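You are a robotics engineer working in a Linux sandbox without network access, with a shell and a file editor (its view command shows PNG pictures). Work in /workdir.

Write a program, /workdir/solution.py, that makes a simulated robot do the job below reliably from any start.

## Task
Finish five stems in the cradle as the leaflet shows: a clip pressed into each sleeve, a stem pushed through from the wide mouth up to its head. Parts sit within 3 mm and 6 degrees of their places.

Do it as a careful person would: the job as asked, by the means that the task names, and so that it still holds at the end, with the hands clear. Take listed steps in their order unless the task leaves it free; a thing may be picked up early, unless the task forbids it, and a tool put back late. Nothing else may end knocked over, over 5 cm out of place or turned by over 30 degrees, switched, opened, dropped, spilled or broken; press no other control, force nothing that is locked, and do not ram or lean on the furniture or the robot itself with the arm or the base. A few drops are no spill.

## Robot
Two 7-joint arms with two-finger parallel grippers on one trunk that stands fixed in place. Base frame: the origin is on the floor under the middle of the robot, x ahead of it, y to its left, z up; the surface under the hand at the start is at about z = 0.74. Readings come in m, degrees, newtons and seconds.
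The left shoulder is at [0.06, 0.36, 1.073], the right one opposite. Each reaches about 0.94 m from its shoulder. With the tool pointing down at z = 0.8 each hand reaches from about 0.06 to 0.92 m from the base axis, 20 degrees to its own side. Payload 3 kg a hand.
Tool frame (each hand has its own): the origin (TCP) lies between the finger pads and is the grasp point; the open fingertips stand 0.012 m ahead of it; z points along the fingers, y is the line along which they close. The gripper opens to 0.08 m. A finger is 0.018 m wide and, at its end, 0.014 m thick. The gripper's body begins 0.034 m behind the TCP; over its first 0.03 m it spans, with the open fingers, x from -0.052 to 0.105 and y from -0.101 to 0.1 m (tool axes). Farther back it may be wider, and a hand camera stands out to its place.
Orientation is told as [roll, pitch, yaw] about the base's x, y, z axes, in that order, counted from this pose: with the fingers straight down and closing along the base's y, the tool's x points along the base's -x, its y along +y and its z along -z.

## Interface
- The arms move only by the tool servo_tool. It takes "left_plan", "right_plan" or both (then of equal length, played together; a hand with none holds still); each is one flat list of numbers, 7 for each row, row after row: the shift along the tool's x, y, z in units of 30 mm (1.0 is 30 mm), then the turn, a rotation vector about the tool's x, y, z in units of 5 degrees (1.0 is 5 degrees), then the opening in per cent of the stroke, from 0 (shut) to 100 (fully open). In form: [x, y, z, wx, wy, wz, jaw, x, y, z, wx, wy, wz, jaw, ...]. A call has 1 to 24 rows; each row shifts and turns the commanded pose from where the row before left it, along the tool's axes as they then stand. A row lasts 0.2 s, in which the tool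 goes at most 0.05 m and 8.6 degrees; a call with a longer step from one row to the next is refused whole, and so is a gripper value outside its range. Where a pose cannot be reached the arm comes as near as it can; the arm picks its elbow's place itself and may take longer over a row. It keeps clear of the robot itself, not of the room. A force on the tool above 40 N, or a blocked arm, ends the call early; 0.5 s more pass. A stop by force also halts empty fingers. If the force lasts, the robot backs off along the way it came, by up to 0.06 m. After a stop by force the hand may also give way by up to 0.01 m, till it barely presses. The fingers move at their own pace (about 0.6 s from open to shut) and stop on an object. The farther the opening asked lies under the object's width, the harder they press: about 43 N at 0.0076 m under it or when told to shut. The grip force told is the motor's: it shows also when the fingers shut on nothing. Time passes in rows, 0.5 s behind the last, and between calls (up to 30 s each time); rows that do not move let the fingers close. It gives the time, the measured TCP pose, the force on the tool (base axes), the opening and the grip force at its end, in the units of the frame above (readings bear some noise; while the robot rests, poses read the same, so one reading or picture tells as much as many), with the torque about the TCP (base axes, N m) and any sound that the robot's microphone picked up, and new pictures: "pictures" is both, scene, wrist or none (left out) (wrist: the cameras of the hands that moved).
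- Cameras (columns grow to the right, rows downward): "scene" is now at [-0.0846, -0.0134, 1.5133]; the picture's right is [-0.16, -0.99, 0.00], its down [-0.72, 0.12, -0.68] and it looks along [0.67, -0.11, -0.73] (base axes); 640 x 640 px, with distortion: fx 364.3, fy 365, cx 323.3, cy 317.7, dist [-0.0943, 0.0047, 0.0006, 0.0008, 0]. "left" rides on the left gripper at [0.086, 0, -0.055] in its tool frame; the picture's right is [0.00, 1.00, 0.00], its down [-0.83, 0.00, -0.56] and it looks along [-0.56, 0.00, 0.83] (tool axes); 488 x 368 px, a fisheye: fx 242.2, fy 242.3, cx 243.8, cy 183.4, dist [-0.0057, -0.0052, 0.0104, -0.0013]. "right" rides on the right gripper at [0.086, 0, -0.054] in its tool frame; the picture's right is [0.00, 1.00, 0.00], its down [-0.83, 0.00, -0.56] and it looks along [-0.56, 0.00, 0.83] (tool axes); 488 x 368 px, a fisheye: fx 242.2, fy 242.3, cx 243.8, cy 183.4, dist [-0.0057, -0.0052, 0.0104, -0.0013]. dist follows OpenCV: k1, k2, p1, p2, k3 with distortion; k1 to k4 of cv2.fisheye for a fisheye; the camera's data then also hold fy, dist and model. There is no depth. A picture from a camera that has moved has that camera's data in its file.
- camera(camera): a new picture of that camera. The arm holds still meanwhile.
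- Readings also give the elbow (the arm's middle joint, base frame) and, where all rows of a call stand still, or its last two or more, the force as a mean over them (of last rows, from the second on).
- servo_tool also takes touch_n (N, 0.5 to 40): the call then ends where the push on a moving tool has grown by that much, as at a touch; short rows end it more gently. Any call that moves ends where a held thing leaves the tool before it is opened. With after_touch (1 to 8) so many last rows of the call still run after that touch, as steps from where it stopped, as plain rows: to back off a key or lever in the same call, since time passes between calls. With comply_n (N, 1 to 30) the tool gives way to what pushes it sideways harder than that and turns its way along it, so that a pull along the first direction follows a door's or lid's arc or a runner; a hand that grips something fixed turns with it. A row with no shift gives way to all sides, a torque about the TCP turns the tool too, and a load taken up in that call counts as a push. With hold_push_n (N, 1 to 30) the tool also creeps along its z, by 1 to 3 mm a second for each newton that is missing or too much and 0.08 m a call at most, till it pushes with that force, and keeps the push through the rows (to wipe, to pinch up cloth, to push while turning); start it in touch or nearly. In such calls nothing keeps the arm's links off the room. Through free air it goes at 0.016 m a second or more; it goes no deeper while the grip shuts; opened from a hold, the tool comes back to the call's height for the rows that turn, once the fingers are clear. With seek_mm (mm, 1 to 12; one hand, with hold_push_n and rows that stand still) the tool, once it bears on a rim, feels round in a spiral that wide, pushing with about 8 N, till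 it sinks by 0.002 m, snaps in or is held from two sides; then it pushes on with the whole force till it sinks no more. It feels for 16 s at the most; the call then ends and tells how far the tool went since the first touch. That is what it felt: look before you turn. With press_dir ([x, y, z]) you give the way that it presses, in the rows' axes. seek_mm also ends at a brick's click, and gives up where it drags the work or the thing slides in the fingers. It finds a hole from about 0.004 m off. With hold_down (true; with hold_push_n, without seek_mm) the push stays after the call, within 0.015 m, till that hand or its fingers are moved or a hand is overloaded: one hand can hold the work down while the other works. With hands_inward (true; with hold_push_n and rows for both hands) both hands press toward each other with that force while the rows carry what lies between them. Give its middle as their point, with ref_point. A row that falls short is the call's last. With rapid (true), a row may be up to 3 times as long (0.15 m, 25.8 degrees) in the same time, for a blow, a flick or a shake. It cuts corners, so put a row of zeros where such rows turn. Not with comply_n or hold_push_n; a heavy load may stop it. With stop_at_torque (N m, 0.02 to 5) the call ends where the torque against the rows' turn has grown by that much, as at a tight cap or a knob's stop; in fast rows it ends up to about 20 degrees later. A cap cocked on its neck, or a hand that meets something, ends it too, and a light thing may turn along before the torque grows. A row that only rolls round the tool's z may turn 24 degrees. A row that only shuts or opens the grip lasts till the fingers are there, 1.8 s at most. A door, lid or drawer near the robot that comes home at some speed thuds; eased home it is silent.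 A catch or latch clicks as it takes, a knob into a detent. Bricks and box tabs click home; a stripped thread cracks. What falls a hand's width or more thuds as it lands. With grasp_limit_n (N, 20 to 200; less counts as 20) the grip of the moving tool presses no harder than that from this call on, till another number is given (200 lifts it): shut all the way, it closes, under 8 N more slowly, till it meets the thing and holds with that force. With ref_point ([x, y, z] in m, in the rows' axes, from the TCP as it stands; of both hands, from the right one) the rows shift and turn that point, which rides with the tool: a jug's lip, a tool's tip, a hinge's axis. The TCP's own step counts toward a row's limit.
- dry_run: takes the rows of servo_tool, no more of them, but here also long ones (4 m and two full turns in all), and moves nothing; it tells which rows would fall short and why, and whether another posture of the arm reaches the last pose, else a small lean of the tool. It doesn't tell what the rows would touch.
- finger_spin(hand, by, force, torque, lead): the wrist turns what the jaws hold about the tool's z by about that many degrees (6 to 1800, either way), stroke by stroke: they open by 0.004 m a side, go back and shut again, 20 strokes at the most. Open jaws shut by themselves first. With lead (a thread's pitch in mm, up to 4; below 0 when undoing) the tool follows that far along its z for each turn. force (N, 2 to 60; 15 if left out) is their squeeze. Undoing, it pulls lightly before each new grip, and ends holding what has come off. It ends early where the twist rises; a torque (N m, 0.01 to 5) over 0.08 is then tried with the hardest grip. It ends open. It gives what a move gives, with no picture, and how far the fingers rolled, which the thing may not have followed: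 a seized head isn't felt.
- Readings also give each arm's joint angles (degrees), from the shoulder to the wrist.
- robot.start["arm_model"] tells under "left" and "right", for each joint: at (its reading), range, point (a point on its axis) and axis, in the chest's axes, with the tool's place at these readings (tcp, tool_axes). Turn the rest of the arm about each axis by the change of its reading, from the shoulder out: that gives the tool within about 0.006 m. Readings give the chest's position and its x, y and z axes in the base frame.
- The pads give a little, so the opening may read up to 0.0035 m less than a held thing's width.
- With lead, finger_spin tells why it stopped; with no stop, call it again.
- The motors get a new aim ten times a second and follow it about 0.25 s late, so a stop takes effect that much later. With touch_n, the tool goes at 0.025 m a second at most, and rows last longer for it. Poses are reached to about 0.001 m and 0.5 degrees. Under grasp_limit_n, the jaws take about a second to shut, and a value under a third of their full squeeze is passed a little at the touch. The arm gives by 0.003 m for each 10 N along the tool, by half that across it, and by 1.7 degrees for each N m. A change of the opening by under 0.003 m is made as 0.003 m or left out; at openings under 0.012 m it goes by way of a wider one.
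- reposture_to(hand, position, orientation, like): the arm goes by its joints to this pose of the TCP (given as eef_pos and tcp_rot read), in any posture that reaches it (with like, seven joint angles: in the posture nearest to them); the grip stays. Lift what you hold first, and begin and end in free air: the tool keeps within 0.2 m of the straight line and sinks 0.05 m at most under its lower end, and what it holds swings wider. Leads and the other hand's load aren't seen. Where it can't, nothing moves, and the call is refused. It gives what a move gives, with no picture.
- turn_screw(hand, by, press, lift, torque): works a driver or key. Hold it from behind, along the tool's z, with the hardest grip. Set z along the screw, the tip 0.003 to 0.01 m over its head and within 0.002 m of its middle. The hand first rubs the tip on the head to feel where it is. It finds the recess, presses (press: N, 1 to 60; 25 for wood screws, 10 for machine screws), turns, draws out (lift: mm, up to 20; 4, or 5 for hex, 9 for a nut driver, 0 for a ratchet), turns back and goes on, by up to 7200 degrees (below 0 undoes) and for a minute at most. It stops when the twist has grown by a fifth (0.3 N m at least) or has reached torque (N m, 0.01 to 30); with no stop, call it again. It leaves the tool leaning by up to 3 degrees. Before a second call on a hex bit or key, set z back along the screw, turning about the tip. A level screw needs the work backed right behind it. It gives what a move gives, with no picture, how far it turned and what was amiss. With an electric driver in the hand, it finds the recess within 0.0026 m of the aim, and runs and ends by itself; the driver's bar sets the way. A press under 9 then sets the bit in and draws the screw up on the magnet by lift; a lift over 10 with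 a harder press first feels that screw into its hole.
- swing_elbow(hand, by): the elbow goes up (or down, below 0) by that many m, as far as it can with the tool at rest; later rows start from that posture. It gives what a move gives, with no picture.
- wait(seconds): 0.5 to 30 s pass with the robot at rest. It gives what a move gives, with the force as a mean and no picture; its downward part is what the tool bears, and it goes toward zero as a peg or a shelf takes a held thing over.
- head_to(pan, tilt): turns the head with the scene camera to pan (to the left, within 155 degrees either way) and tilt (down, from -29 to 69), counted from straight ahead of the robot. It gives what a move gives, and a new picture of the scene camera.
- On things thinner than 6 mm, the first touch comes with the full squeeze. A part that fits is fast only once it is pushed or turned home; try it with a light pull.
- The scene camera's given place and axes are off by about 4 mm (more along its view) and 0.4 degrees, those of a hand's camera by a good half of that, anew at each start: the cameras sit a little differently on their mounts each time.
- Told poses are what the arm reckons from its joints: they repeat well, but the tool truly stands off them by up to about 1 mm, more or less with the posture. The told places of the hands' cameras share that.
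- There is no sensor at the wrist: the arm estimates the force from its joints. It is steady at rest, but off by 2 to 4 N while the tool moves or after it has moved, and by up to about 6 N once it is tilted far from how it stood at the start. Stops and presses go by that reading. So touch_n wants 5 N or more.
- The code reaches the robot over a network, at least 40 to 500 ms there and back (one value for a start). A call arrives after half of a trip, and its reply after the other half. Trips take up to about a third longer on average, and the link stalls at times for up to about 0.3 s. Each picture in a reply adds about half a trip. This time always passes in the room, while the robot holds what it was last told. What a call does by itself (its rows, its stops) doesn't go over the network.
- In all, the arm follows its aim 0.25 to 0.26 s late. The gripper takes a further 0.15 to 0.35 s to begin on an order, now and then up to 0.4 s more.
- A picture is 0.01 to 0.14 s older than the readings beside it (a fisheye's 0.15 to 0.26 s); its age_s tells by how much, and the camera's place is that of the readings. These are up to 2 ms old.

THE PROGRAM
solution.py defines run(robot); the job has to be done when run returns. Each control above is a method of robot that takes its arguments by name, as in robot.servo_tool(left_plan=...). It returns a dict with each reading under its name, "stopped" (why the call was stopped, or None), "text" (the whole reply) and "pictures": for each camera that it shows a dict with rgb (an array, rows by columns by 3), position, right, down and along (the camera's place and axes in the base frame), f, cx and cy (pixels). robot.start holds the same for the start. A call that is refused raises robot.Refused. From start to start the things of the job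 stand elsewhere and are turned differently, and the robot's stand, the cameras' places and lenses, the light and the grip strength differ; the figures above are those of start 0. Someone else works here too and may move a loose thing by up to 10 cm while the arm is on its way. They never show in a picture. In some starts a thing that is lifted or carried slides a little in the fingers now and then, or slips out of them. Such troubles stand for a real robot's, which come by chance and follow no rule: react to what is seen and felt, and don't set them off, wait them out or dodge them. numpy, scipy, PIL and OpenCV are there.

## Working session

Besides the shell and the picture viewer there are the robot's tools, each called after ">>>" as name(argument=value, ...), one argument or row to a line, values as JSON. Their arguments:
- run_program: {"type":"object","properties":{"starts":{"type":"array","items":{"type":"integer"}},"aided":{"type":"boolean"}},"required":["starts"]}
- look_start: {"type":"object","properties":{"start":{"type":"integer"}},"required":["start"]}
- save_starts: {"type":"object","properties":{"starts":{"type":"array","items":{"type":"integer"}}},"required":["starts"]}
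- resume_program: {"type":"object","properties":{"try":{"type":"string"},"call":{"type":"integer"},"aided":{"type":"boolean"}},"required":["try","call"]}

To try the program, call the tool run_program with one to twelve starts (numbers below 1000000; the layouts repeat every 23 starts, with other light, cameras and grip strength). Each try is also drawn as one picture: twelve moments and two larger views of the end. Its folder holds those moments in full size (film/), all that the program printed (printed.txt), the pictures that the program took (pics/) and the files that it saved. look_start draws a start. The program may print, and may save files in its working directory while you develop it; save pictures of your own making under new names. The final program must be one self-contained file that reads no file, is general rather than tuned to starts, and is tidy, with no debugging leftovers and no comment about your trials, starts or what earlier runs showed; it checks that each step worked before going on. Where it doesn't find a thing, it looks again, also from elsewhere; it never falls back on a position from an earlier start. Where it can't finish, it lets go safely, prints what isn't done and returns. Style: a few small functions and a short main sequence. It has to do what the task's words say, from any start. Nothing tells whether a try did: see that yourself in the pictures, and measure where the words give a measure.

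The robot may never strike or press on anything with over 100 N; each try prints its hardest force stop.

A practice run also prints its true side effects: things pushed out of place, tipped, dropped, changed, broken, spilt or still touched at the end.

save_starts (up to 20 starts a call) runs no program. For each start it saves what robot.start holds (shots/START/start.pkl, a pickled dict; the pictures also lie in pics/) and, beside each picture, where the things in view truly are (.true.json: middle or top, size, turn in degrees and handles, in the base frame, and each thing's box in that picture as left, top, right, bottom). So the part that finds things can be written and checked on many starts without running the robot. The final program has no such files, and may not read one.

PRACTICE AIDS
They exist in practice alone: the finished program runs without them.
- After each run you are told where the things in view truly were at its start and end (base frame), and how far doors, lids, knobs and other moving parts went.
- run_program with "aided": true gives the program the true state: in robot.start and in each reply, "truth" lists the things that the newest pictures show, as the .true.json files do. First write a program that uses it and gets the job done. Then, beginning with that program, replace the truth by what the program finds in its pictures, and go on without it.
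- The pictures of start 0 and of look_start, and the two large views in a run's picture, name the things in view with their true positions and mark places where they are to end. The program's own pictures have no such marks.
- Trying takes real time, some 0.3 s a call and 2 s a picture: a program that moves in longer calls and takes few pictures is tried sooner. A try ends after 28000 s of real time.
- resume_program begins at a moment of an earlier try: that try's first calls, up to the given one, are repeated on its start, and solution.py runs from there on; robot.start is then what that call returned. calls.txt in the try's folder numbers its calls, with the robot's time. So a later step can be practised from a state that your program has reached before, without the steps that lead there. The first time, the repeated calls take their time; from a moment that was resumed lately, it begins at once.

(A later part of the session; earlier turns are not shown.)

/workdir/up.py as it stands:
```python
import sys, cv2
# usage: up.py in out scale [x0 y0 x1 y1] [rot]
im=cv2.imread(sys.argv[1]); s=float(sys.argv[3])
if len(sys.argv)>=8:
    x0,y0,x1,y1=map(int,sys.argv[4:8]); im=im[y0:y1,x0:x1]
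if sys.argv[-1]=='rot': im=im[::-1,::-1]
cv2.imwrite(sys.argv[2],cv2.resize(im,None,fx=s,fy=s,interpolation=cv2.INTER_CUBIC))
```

View /workdir/tmp/all0.png

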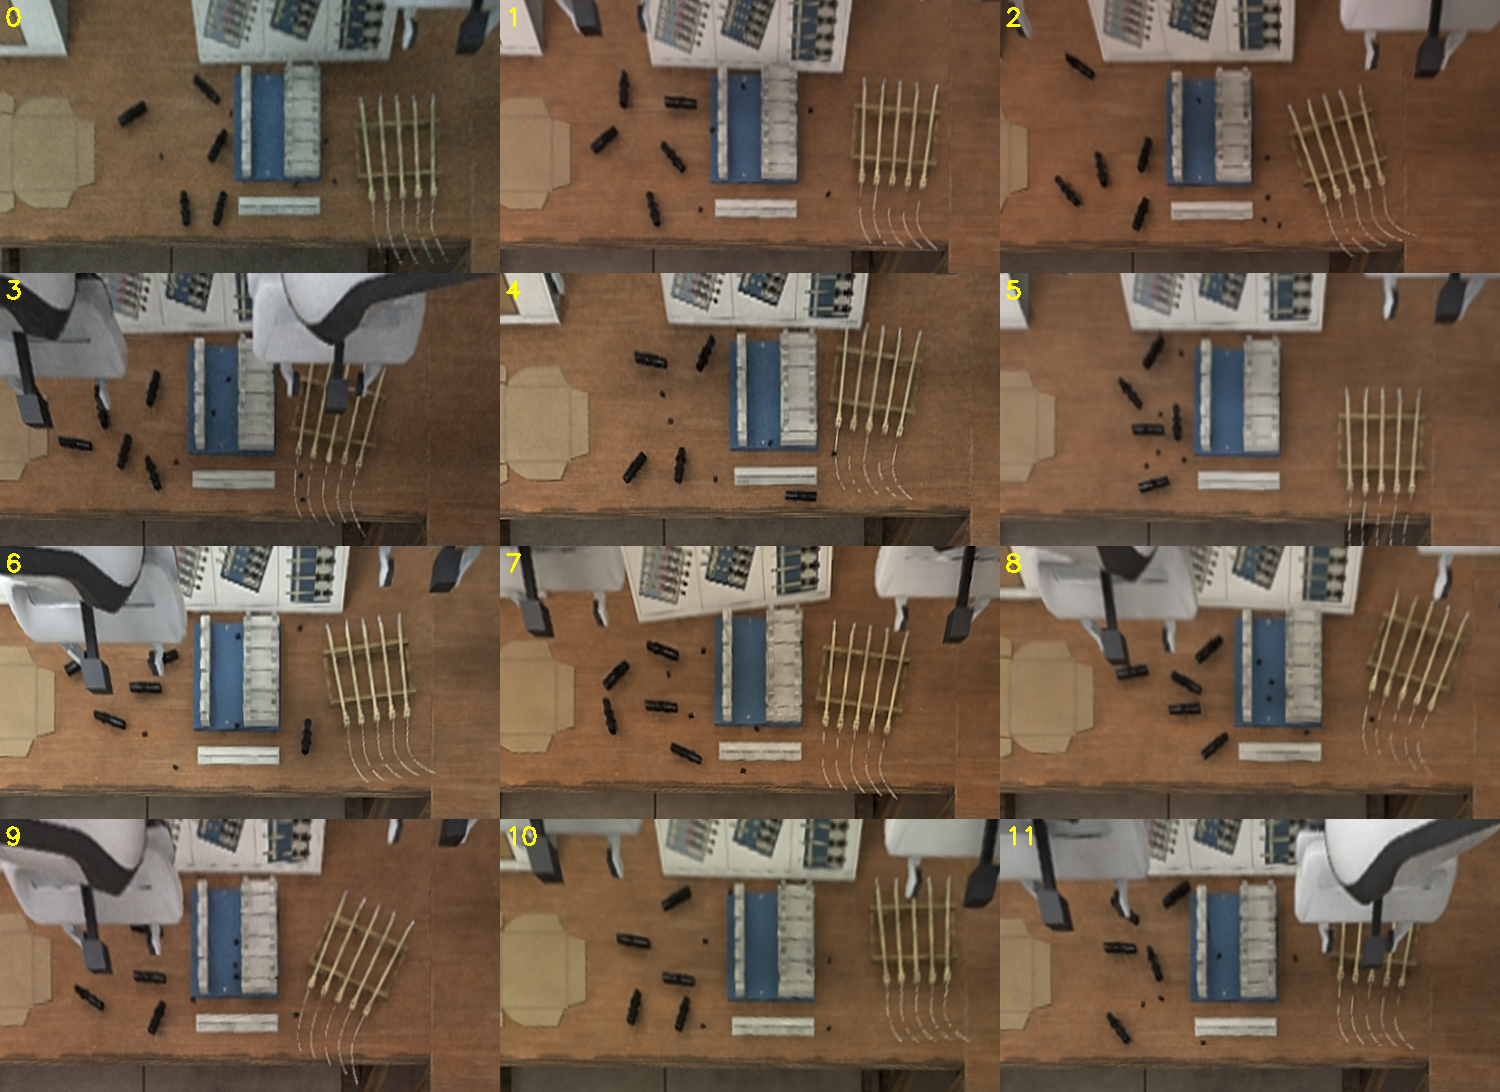

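View /workdir/tmp/all1.png

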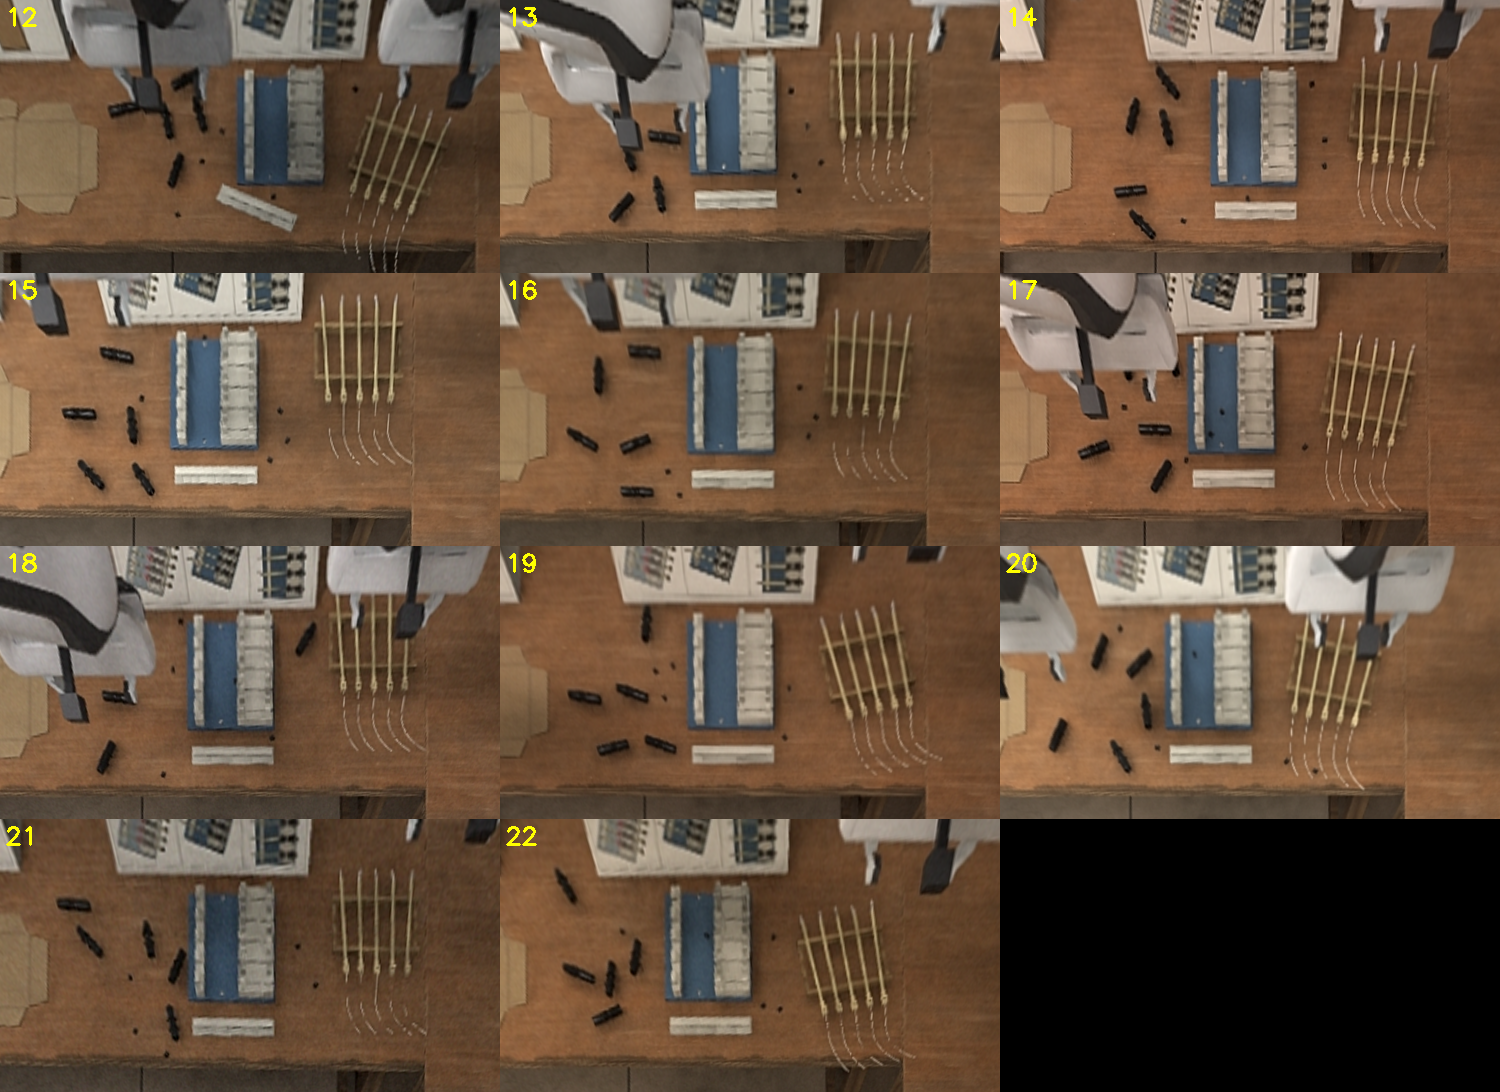

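```bash
cd /workdir; cat > lib0.py <<'EOF'
import numpy as np, cv2, time, pickle
from scipy.spatial.transform import Rotation as Rot
R0=np.diag([-1.,1.,-1.])
def rot(roll=0,pitch=0,yaw=0): return Rot.from_euler('xyz',[roll,pitch,yaw],degrees=True).as_matrix()@R0
class Arm:
    def __init__(s,robot,name):
        s.robot=robot; s.name=name; s.r=robot.start; s.jaw=s.r[name+'_finger_gap']
    @property
    def p(s): return np.array(s.r[s.name+'_eef_pos'])
    @property
    def R(s): return rot(*s.r[s.name+'_tcp_rot'])
    @property
    def F(s): return np.array(s.r[s.name+'_contact_force'])
    @property
    def gap(s): return s.r[s.name+'_finger_gap']
    def rows(s,p,R,step=0.04,turn=8.0):
        p0,Ra=s.p,s.R
        rv=Rot.from_matrix(Ra.T@R).as_rotvec()
        n=int(max(1,np.ceil(np.linalg.norm(p-p0)/step),np.ceil(np.degrees(np.linalg.norm(rv))/turn)))
        out=[]
        for i in range(n):
            Ri=Ra@Rot.from_rotvec(rv*i/n).as_matrix()
            out.append(list(Ri.T@(p-p0)/n/0.03)+list(np.degrees(rv)/n/5)+[s.jaw/0.08*100 if s.jaw<0.08 else 100])
        return out
    def play(s,rows,**kw):
        s.r=s.robot.servo_tool(**{s.name+'_plan':[float(x) for r in rows for x in r]},**kw)
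        if s.r['stopped']: print('STOP',s.name,s.r['stopped'])
        return s.r
    def go(s,p,R=None,jaw=None,step=0.04,**kw):
        p=np.array(p,float); R=s.R if R is None else R
        if jaw is not None: s.jaw=jaw
        rows=s.rows(p,R,step)
        while len(rows)>24:
            s.play(rows[:24]); rows=s.rows(p,R,step)
        s.play(rows,**kw)
        print(s.name,'go',p.round(4),'err',((s.p-p)*1000).round(1),'rot',s.r[s.name+'_tcp_rot'],'F',s.F,'gap',s.gap,'q',s.r[s.name+'_joint angles'],'t',s.r['t'])
        return s.r
    def grip(s,jaw,**kw):
        s.jaw=jaw
        s.play([[0,0,0,0,0,0,min(100,jaw/0.08*100)]],**kw)
        print(s.name,'grip',jaw,s.gap,s.r[s.name+'_grip_force'])
    def look(s):
        r=s.robot.camera(camera=s.name)
        s.r=r if s.name+'_eef_pos' in r else s.r
        return r['pictures'][s.name]
    def aim(s,target,dist,tilt,yaw=0):
        """camera looks at the target from dist; tilt 0 = straight down, >0 looking forward"""
        R=rot(0,34.2-tilt,yaw)
        along=R@np.array([-0.562,0,0.827])
        c=np.array(target)-along*dist
        return c-R@np.array([0.086,0,-0.055]),R
EOF
cat lib0.py > solution.py; cat >> solution.py <<'EOF'
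def run(robot):
    L=Arm(robot,'left'); Rr=Arm(robot,'right')
    Rr.go([0.55,-0.42,1.05])
    L.go([0.70,0.0,1.0],rot())
    r=robot.camera(camera='left'); print(r.keys()); print(r['text']); print(r.get('truth'))
    # leaflet
    for y,z in [(0.0,0.95),(0.09,0.93),(-0.09,0.93)]:
        L.go([0.82,y,z],rot(0,-20,0)); L.look()
    L.go([0.76,0.0,0.95],rot(0,0,0)); L.look()
    L.go(*L.aim([0.76,-0.0,0.76],0.22,0)); L.look()
    L.go(*L.aim([0.72,-0.04,0.77],0.14,10)); L.look()
    L.go([0.70,-0.04,0.81],rot()); L.look()
    L.go([0.70,0.06,0.81],rot()); L.look()
    L.go([0.70,0.06,0.85],rot())
    # clip
    L.go([0.708,0.245,0.85],rot())
    L.go([0.708,0.245,0.765],rot()); L.look()
    L.go([0.708,0.245,0.80],rot(0,0,90))
    L.go([0.708,0.245,0.765],rot(0,0,90)); L.look()
    L.go([0.708,0.245,0.85],rot(0,0,90))
    # sleeve
    L.go([0.587,0.191,0.85],rot(0,0,90))
    L.go([0.587,0.191,0.78],rot(0,0,90)); L.look()
    L.go([0.587,0.191,0.82],rot(0,0,0))
    L.go([0.587,0.191,0.78],rot(0,0,0)); L.look()
    L.go([0.587,0.114,0.78],rot(0,0,0)); L.look()
    L.go([0.587,0.3,1.0],rot(0,0,0))
    Rr.go([0.63,-0.28,0.9])
    Rr.go([0.63,-0.28,0.79]); Rr.look()
    Rr.go([0.80,-0.28,0.79]); Rr.look()
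    Rr.go([0.70,-0.15,0.88],rot(0,0,90)); Rr.look()
    Rr.go([0.70,-0.06,0.82],rot(0,0,90)); Rr.look()
    Rr.go([0.70,-0.2,1.0],rot(0,0,0))
    print(Rr.r.get('truth'))
EOF
```

```text
(no output)
```

>>> run_program(
  starts=[0],
  aided=true,
)

```text
start 0: the program ran to its end; ended at 74 s after 46 calls; force stops 0; side effects: none; picture: runs/004_start0/film.png
truly, at the start (base frame, m): bare sleeve middle [0.587, 0.191, 0.748], turned 5.0 degrees; bare stem middle [0.7, -0.21, 0.755], turned 6.0 degrees; bare sleeve middle [0.587, 0.114, 0.748], turned 165.0 degrees; bare stem middle [0.702, -0.245, 0.755], turned 4.0 degrees; bare sleeve middle [0.849, 0.142, 0.748], turned -135.0 degrees; bare stem middle [0.704, -0.281, 0.755], turned 3.0 degrees; bare sleeve middle [0.725, 0.118, 0.748], turned -28.0 degrees; bare stem middle [0.706, -0.317, 0.755], turned 2.0 degrees; bare sleeve middle [0.795, 0.307, 0.748], turned 124.0 degrees; bare stem middle [0.708, -0.353, 0.755], turned 0.0 degrees; roller clip middle [0.708, 0.245, 0.742], turned -179.0 degrees; tied white cord middle [0.538, -0.235, 0.741]; tied white cord middle [0.539, -0.266, 0.741]; tied white cord middle [0.54, -0.301, 0.74]; tied white cord middle [0.541, -0.336, 0.74]; tied white cord middle [0.543, -0.368, 0.739]
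truly, at the end (base frame, m): bare sleeve middle [0.587, 0.191, 0.748], turned 5.0 degrees; bare stem middle [0.7, -0.21, 0.755], turned 6.0 degrees; bare sleeve middle [0.587, 0.114, 0.748], turned 165.0 degrees; bare stem middle [0.702, -0.245, 0.755], turned 4.0 degrees; bare sleeve middle [0.849, 0.142, 0.748], turned -135.0 degrees; bare stem middle [0.704, -0.281, 0.755], turned 3.0 degrees; bare sleeve middle [0.725, 0.118, 0.748], turned -28.0 degrees; bare stem middle [0.706, -0.317, 0.755], turned 2.0 degrees; bare sleeve middle [0.795, 0.307, 0.748], turned 124.0 degrees; bare stem middle [0.708, -0.353, 0.755], turned 0.0 degrees; roller clip middle [0.708, 0.245, 0.742], turned -179.0 degrees; roller clip middle [0.652, -0.14, 0.742], turned -170.0 degrees; roller clip middle [0.743, -0.121, 0.742], turned -71.0 degrees; roller clip middle [0.644, -0.055, 0.742], turned 171.0 degrees; roller clip middle [0.805, 0.09, 0.742], turned -5.0 degrees; stem rest middle [0.717, -0.28, 0.746], turned -87.0 degrees
truly, parts that move: white tip turns from 0 (shut) to 90 (open) degrees: 4 at the start, -5 to 4 on the way, 4 at the end; white tip turns from 0 (shut) to 90 (open) degrees: 4 at the start, 4 to 4 on the way, 4 at the end; white tip turns from 0 (shut) to 90 (open) degrees: -7 at the start, -7 to -7 on the way, -7 at the end; white tip turns from 0 (shut) to 90 (open) degrees: 3 at the start, 3 to 3 on the way, 3 at the end; flat brown box lid flap turns from 90 (shut) to 0 (open) degrees: 0 at the start, 0 to 0 on the way, 0 at the end; flat brown box lid turns from 90 (shut) to 0 (open) degrees: 0 at the start, 0 to 0 on the way, 0 at the end; flat brown box right lid wing turns from 90 (shut) to 0 (open) degrees: 0 at the start, 0 to 0 on the way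, 0 at the end; flat brown box left lid wing turns from 90 (shut) to 0 (open) degrees: 0 at the start, 0 to 0 on the way, 0 at the end
[-0.5  1.3 -1.3] gap 0.08 q [9.8, 48.0, 18.7, 87.0, -18.2, 48.1, -54.8] t 69.2
right go [ 0.7 -0.2  1. ] err [-0.7 -0.6 -0.6] rot [0.2, -0.3, -0.3] F [ 0.  -1.5 -1.7] gap 0.08 q [10.1, 22.7, 4.4, 98.3, -1.9, 58.7, 15.5] t 73.4
[{'name': 'bare sleeve', 'centre': [0.587, 0.191, 0.748], 'size': [0.068, 0.023, 0.017], 'yaw': 5.0, 'tilt': 0, 'foot_top_z': [0.74, 0.757]}, {'name': 'bare stem', 'centre': [0.7, -0.21, 0.755], 'size': [0.203, 0.012, 0.008], 'yaw': 6.0, 'tilt': 0, 'foot_top_z': [0.751, 0.759]}, {'name': 'bare sleeve', 'centre': [0.587, 0.114, 0.748], 'size': [0.068, 0.023, 0.017], 'yaw': 165.0, 'tilt': 0, 'foot_top_z': [0.74, 0.757]}, {'name': 'bare stem', 'centre': [0.702, -0.245, 0.755], 'size': [0.203, 0.012, 0.008], 'yaw': 4.0, 'tilt': 0, 'foot_top_z': [0.751, 0.759]}, {'name': 'bare sleeve', 'centre': [0.849, 0.142, 0.748], 'size': [0.068, 0.023, 0.017], 'yaw': -135.0, 'tilt': 0, 'foot_top_z': [0.74, 0.757]}, {'name': 'bare stem', 'centre': [0.704, -0.281, 0.755], 'size': [0.203, 0.012, 0.008], 'yaw': 3.0, 'tilt': 0, 'foot_top_z': [0.751, 0.759]}, {'name': 'bare sleeve', 'centre': [0.725, 0.118, 0.748], 'size': [0.068, 0.023, 0.017], 'yaw': -28.0, 'tilt': 0, 'foot_top_z': [0.74, 0.757]}, {'name': 'bare stem', 'centre': [0.706, -0.317, 0.755], 'size': [0.203, 0.012, 0.008], 'yaw': 2.0, 'tilt': 0, 'foot_top_z': [0.751, 0.759]}, {'name': 'bare sleeve', 'centre': [0.795, 0.307, 0.748], 'size': [0.068, 0.023, 0.017], 'yaw': 124.0, 'tilt': 0, 'foot_top_z': [0.74, 0.757]}, {'name': 'bare stem', 'centre': [0.708, -0.353, 0.755], 'size': [0.203, 0.012, 0.008], 'yaw': 0.0, 'tilt': 0, 'foot_top_z': [0.751, 0.759]}, {'name': 'roller clip',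 'centre': [0.708, 0.245, 0.742], 'size': [0.012, 0.008, 0.005], 'yaw': -179.0, 'tilt': 0, 'foot_top_z': [0.74, 0.745]}, {'name': 'roller clip', 'centre': [0.652, -0.14, 0.742], 'size': [0.012, 0.008, 0.005], 'yaw': -170.0, 'tilt': 0, 'foot_top_z': [0.74, 0.745]}, {'name': 'roller clip', 'centre': [0.743, -0.121, 0.742], 'size': [0.012, 0.008, 0.005], 'yaw': -71.0, 'tilt': 0, 'foot_top_z': [0.74, 0.745]}, {'name': 'roller clip', 'centre': [0.644, -0.055, 0.742], 'size': [0.012, 0.008, 0.005], 'yaw': 171.0, 'tilt': 0, 'foot_top_z': [0.74, 0.745]}, {'name': 'roller clip', 'centre': [0.805, 0.09, 0.742], 'size': [0.012, 0.008, 0.005], 'yaw': -5.0, 'tilt': 0, 'foot_top_z': [0.74, 0.745]}, {'name': 'stem rest', 'centre': [0.717, -0.28, 0.746], 'size': [0.19, 0.12, 0.012], 'yaw': -87.0, 'tilt': 0, 'foot_top_z': [0.74, 0.752]}]
```

```bash
cd /workdir; ls runs/004_start0 runs/004_start0/pics; cut -c1-260 runs/004_start0/printed.txt; head -20 runs/004_start0/calls.txt | cut -c1-200
```

```text
runs/004_start0:
calls.txt
film
film.png
pics
printed.txt
solution.py

runs/004_start0/pics:
000_left.json
000_left.png
000_right.json
000_right.png
000_scene.json
000_scene.png
003_left.json
003_left.png
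006_left.json
006_left.png
008_left.json
008_left.png
011_left.json
011_left.png
013_left.json
013_left.png
015_left.json
015_left.png
018_left.json
018_left.png
020_left.json
020_left.png
023_left.json
023_left.png
028_left.json
028_left.png
032_left.json
032_left.png
037_left.json
037_left.png
041_left.json
041_left.png
043_left.json
043_left.png
048_right.json
048_right.png
051_right.json
051_right.png
053_right.json
053_right.png
056_right.json
056_right.png
right go [ 0.55 -0.42  1.05] err [-0.2 -0.1  1.2] rot [0.2, -0.1, 0.1] F [ 0.6 -1.9 -0.2] gap 0.08 q [-1.1, -8.0, -5.8, 130.9, -0.8, 57.0, -6.5] t 1.9
left go [0.7 0.  1. ] err [-0.1 -0.3  0.5] rot [0.1, 0.0, 0.1] F [ 0.1 -0.2  1.7] gap 0.08 q [25.0, 38.1, 6.2, 73.5, -4.2, 68.7, 31.6] t 3.9
dict_keys(['stopped', 'text', 'taken', 'truth', 'pictures'])
taken
[{'name': 'bare sleeve', 'centre': [0.587, 0.191, 0.748], 'size': [0.068, 0.023, 0.017], 'yaw': 5.0, 'tilt': 0, 'foot_top_z': [0.74, 0.757]}, {'name': 'bare stem', 'centre': [0.7, -0.21, 0.755], 'size': [0.203, 0.012, 0.008], 'yaw': 6.0, 'tilt': 0, 'foot_top_z
left go [0.82 0.   0.95] err [ 0.1 -0.7 -0.5] rot [-0.1, -19.8, 0.0] F [-0.8 -1.2  0.3] gap 0.08 q [26.5, 55.5, 0.6, 56.2, -11.7, 51.1, 32.7] t 6.6
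left go [0.82 0.09 0.93] err [ 0.4 -0.7  0.4] rot [-0.3, -20.1, -0.1] F [ 0.6 -1.4  1.2] gap 0.08 q [19.8, 46.9, 0.8, 74.7, -11.1, 39.8, 27.5] t 9.1
left go [ 0.82 -0.09  0.93] err [-1.2 37.  -0.9] rot [0.2, -20.0, -0.2] F [ 0.4 -0.6  0.5] gap 0.08 q [30.5, 71.2, -0.3, 30.5, -11.2, 61.3, 34.2] t 11.9
left go [0.76 0.   0.95] err [ 0.3 -0.2  0.3] rot [-0.1, -0.2, 0.2] F [ 0.3 -0.7  0.9] gap 0.08 q [28.1, 55.3, -1.8, 51.1, 1.5, 73.4, 26.9] t 14.4
left go [ 0.8002 -0.      0.8861] err [-35.6   0.1  56.5] rot [0.2, 3.5, 0.3] F [-0.2 -0.3  0.6] gap 0.08 q [26.9, 69.4, -0.9, 25.9, 2.2, 87.9, 26.7] t 16.5
left go [ 0.7516 -0.04    0.8224] err [ 11.7  39.8 118.9] rot [-0.1, 3.9, 0.2] F [ 0.1 -0.5  2.5] gap 0.08 q [26.8, 70.0, -0.7, 24.9, 2.5, 88.5, 26.6] t 18.4
left go [ 0.7  -0.04  0.81] err [0.3 0.7 0.5] rot [0.0, -0.2, 0.0] F [ 0.3 -1.   1.6] gap 0.08 q [32.6, 56.2, -0.9, 70.4, 0.8, 53.2, 31.7] t 21.4
left go [0.7  0.06 0.81] err [-1.1  0.  -1. ] rot [0.0, 0.3, -0.1] F [0.2 0.6 0.7] gap 0.08 q [26.1, 47.1, -1.2, 87.5, 1.4, 45.6, 24.3] t 24.0
left go [0.7  0.06 0.85] err [ 0.9 -0.1 -0.2] rot [0.1, -0.2, 0.0] F [0.3 0.  0.4] gap 0.08 q [26.3, 43.0, -1.4, 88.2, 1.1, 48.7, 24.5] t 26.3
left go [0.708 0.245 0.85 ] err [-0.7 -0.3  0.4] rot [-0.1, -0.2, -0.1] F [-0.5 -0.5  1.9] gap 0.08 q [12.8, 35.0, -3.0, 102.6, 2.6, 42.3, 8.4] t 28.5
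left go [0.708 0.245 0.765] err [ 0.7 -0.2  0.8] rot [0.1, 0.3, 0.0] F [ 0.7 -1.2  1.5] gap 0.08 q [12.4, 45.1, -2.5, 99.5, 2.9, 35.8, 8.3] t 30.2
left go [0.708 0.245 0.8  ] err [-0.9  0.9 -1.7] rot [-0.2, 0.3, 90.2] F [-0.6 -1.3  1.3] gap 0.08 q [28.3, 43.0, -19.7, 100.9, 21.6, 39.6, 86.8] t 34.5
left go [0.708 0.245 0.765] err [-0.4 -0.1  1.4] rot [0.2, -0.3, 90.2] F [ 0.2 -0.3  1.6] gap 0.08 q [27.7, 47.0, -18.8, 99.1, 22.2, 37.9, 86.9] t 36.5
left go [0.708 0.245 0.85 ] err [ 0.4  0.1 -1.4] rot [0.1, -0.3, 89.7] F [0.  0.  0.5] gap 0.08 q [29.9, 37.9, -21.9, 101.4, 18.7, 44.5, 88.4] t 39.6
left go [0.587 0.191 0.85 ] err [0.2 1.  0.6] rot [-0.3, 0.3, 90.0] F [0.2 0.3 0.1] gap 0.08 q [41.1, 22.8, -22.6, 126.6, 16.4, 32.9, 96.2] t 41.6
left go [0.587 0.191 0.78 ] err [-0.8 -0.2 -0.1] rot [0.1, 0.3, 89.9] F [ 0.1 -0.2  1.9] gap 0.08 q [37.3, 32.4, -17.6, 124.3, 22.1, 26.3, 92.2] t 43.0
left go [0.587 0.191 0.82 ] err [ 0.4 -1.1 -0.5] rot [0.4, -0.1, 0.2] F [-0.3 -0.4  1.4] gap 0.08 q [20.7, 25.3, -2.7, 126.0, 1.6, 28.8, 17.2] t 47.2
left go [0.587 0.191 0.78 ] err [-0.3  0.  -0.5] rot [-0.1, 0.1, 0.2] F [ 0.7 -1.2  0.4] gap 0.08 q [19.8, 30.7, -1.8, 125.0, 2.5, 24.4, 16.1] t 48.8
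left go [0.587 0.114 0.78 ] err [0.2 0.1 0.6] rot [0.0, 0.0, -0.1] F [-0.3  1.1  0.7] gap 0.08 q [26.5, 33.6, -1.4, 119.0, 1.7, 27.5, 23.7] t 50.9
left go [0.587 0.3   1.   ] err [ 1.1 -1.1 -0.3] rot [-0.2, 0.0, -0.2] F [ 0.4 -0.1  0.9] gap 0.08 q [13.6, 2.1, -7.1, 127.1, 0.5, 50.8, 6.0] t 55.2
right go [ 0.63 -0.28  0.9 ] err [ 0.4 -1.4 -1.6] rot [-0.1, 0.1, 0.0] F [-0.2  0.5 -0.2] gap 0.08 q [6.9, 18.4, 1.0, 121.6, -0.6, 40.1, 8.3] t 57.6
right go [ 0.63 -0.28  0.79] err [ 0.8 -0.1  0.5] rot [0.0, 0.0, 0.0] F [-0.9 -0.8  0.3] gap 0.08 q [7.1, 31.7, 0.8, 120.4, -0.9, 27.9, 8.6] t 59.2
right go [ 0.8  -0.28  0.79] err [-0.3  0.6  0. ] rot [0.0, 0.2, 0.0] F [ 0.1  0.4 -1.9] gap 0.08 q [5.7, 56.3, 0.7, 73.4, -0.7, 50.4, 6.5] t 62.3
right go [ 0.7  -0.15  0.88] err [-1.1 -0.1 -0.6] rot [-0.3, 0.3, 90.2] F [ 0.3  0.2 -2.5] gap 0.08 q [0.9, 36.2, 19.9, 98.2, -16.1, 48.2, -62.2] t 66.6
right go [ 0.7  -0.06  0.82] err [0.9 0.2 1.1] rot [0.2, -0.2, 89.8] F [-0.5  1.3 -1.3] gap 0.08 q [9.8, 48.0, 18.7, 87.0, -18.2, 48.1, -54.8] t 69.2
right go [ 0.7 -0.2  1. ] err [-0.7 -0.6 -0.6] rot [0.2, -0.3, -0.3] F [ 0.  -1.5 -1.7] gap 0.08 q [10.1, 22.7, 4.4, 98.3, -1.9, 58.7, 15.5] t 73.4
[{'name': 'bare sleeve', 'centre': [0.587, 0.191, 0.748], 'size': [0.068, 0.023, 0.017], 'yaw': 5.0, 'tilt': 0, 'foot_top_z': [0.74, 0.757]}, {'name': 'bare stem', 'centre': [0.7, -0.21, 0.755], 'size': [0.203, 0.012, 0.008], 'yaw': 6.0, 'tilt': 0, 'foot_top_z
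1 1.9 s servo_tool
2 3.9 s servo_tool
3 4.4 s camera
4 6.6 s servo_tool
5 7.2 s camera
6 9.1 s servo_tool
7 9.6 s camera
8 11.9 s servo_tool
9 12.5 s camera
10 14.4 s servo_tool
11 14.9 s camera
12 16.5 s servo_tool
13 17.0 s camera
14 18.4 s servo_tool
15 18.9 s camera
16 21.4 s servo_tool
17 21.9 s camera
18 24.0 s servo_tool
19 24.6 s camera
20 26.3 s servo_tool
```

```bash
cd /workdir; P=runs/004_start0/pics; python3 up.py $P/006_left.png tmp/a.png 2.8 rot; python3 up.py $P/018_left.png tmp/b.png 2.8 rot;  python3 up.py $P/020_left.png tmp/c.png 2.8 rot
```

```text
(no output)
```

View /workdir/tmp/a.png

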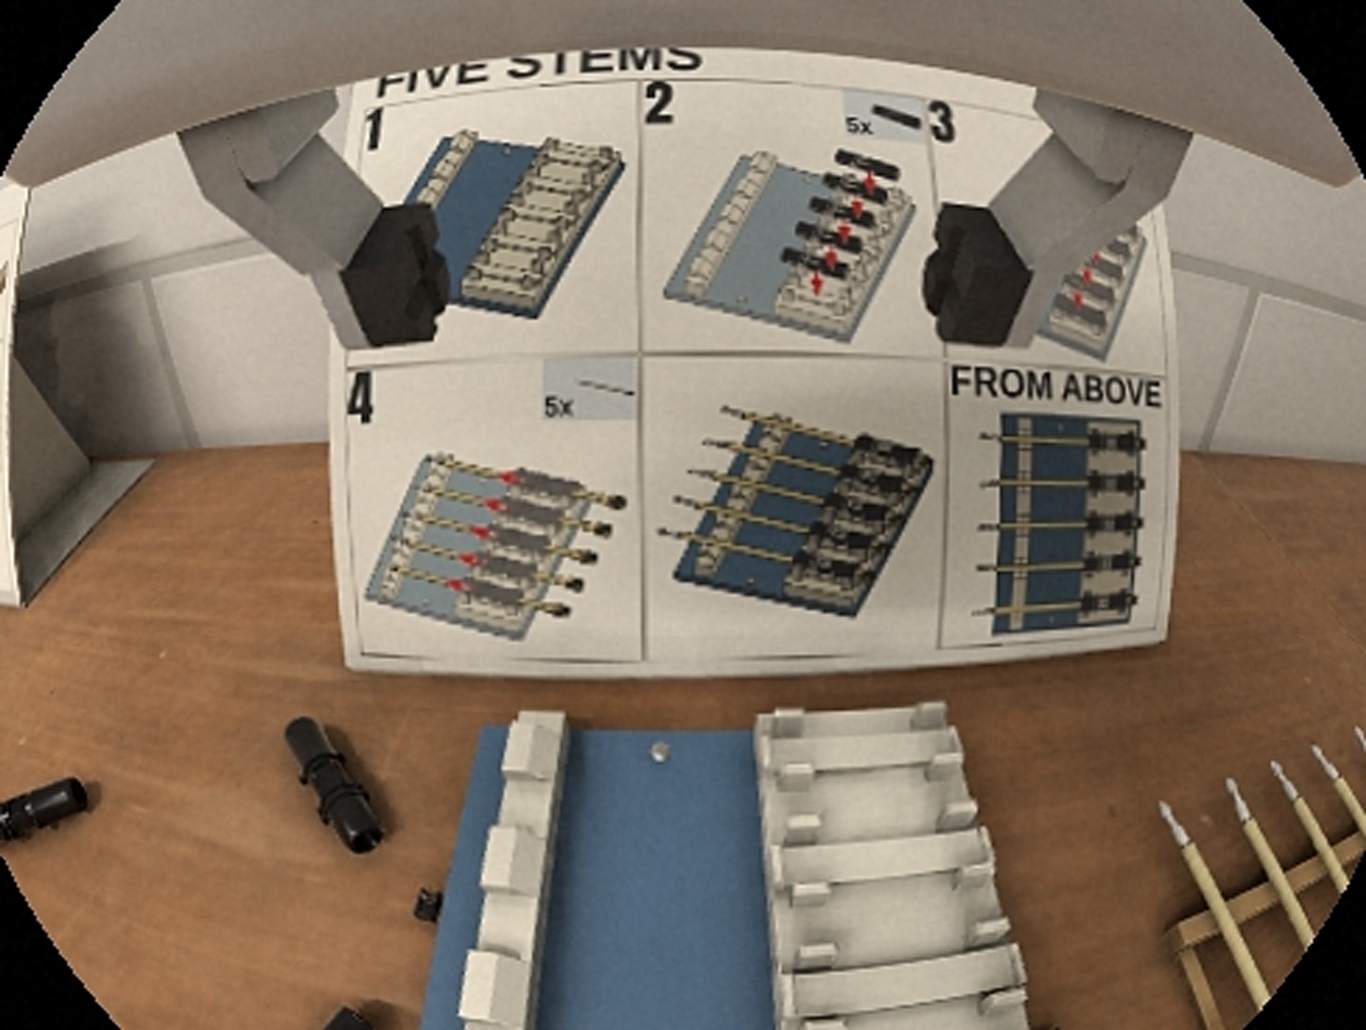

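View /workdir/tmp/c.png

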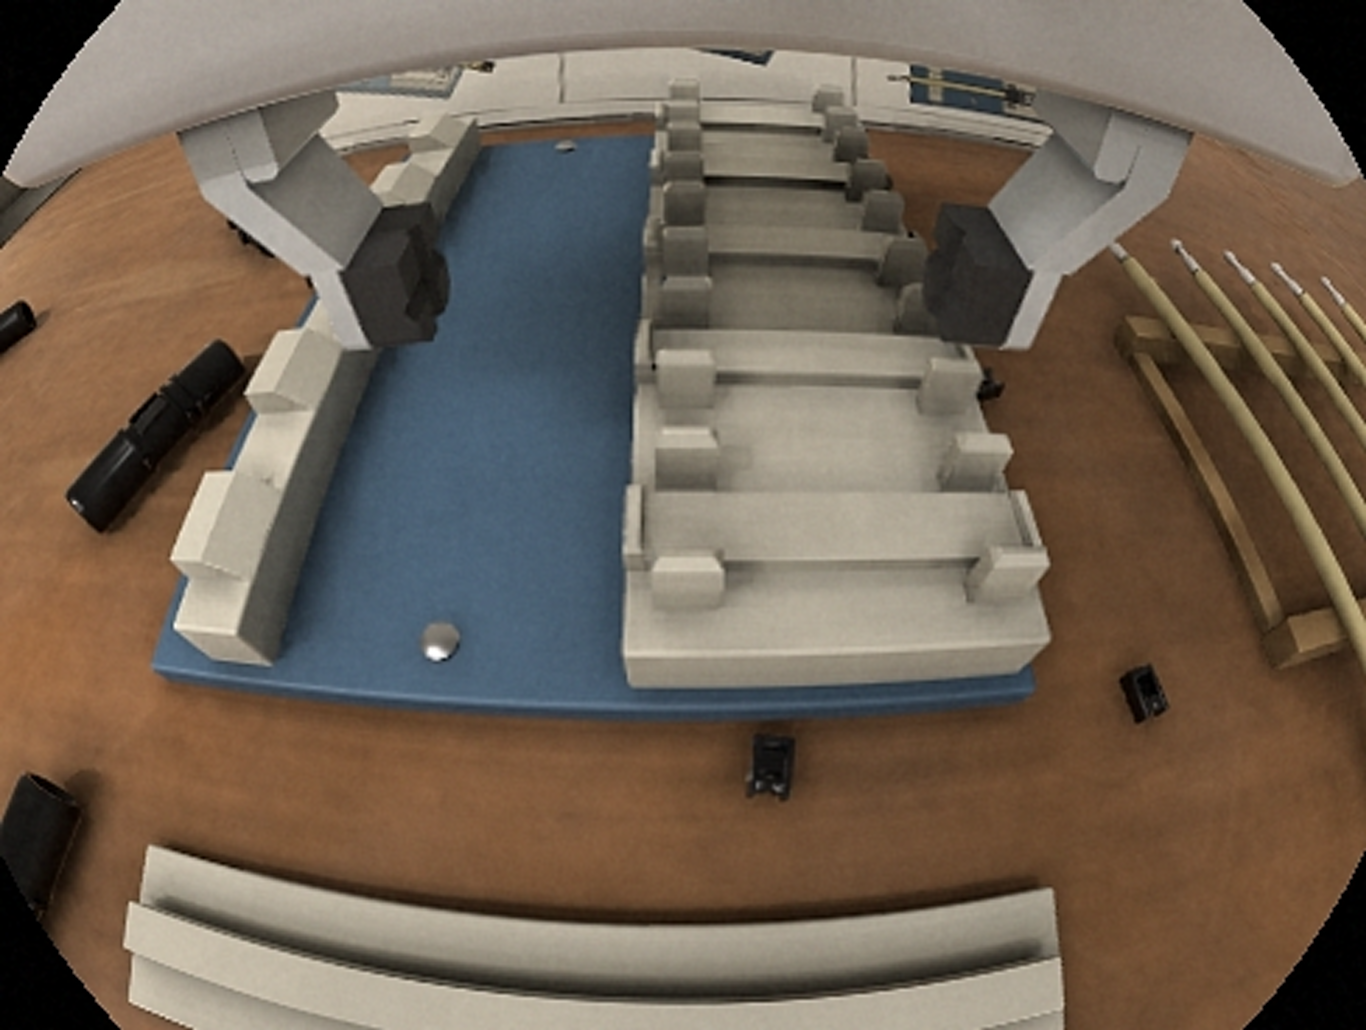

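```bash
cd /workdir; P=runs/004_start0/pics; python3 - <<'EOF'
import cv2,numpy as np
P='runs/004_start0/pics/'
def c(n,x0,y0,w,h,s):
    im=cv2.imread(P+n+'.png')[::-1,::-1][y0:y0+h,x0:x0+w]
    im=(255*(im/255.)**0.55).astype(np.uint8)
    return cv2.resize(im,None,fx=s,fy=s,interpolation=cv2.INTER_CUBIC)
a=np.hstack([c('028_left',214,110,60,60,8),c('032_left',214,110,60,60,8),c('020_left',245,245,60,60,8)])
b=np.hstack([c('037_left',154,90,180,120,4),c('041_left',154,90,180,120,4)])
cv2.imwrite('tmp/a.png',np.vstack([a,b]))
cv2.imwrite('tmp/b.png',np.vstack([np.hstack([c(n,0,0,488,368,1.5) for n in ns]) for ns in (['043_left','048_right'],['051_right','056_right'])]))
EOF
```

```text
(no output)
```

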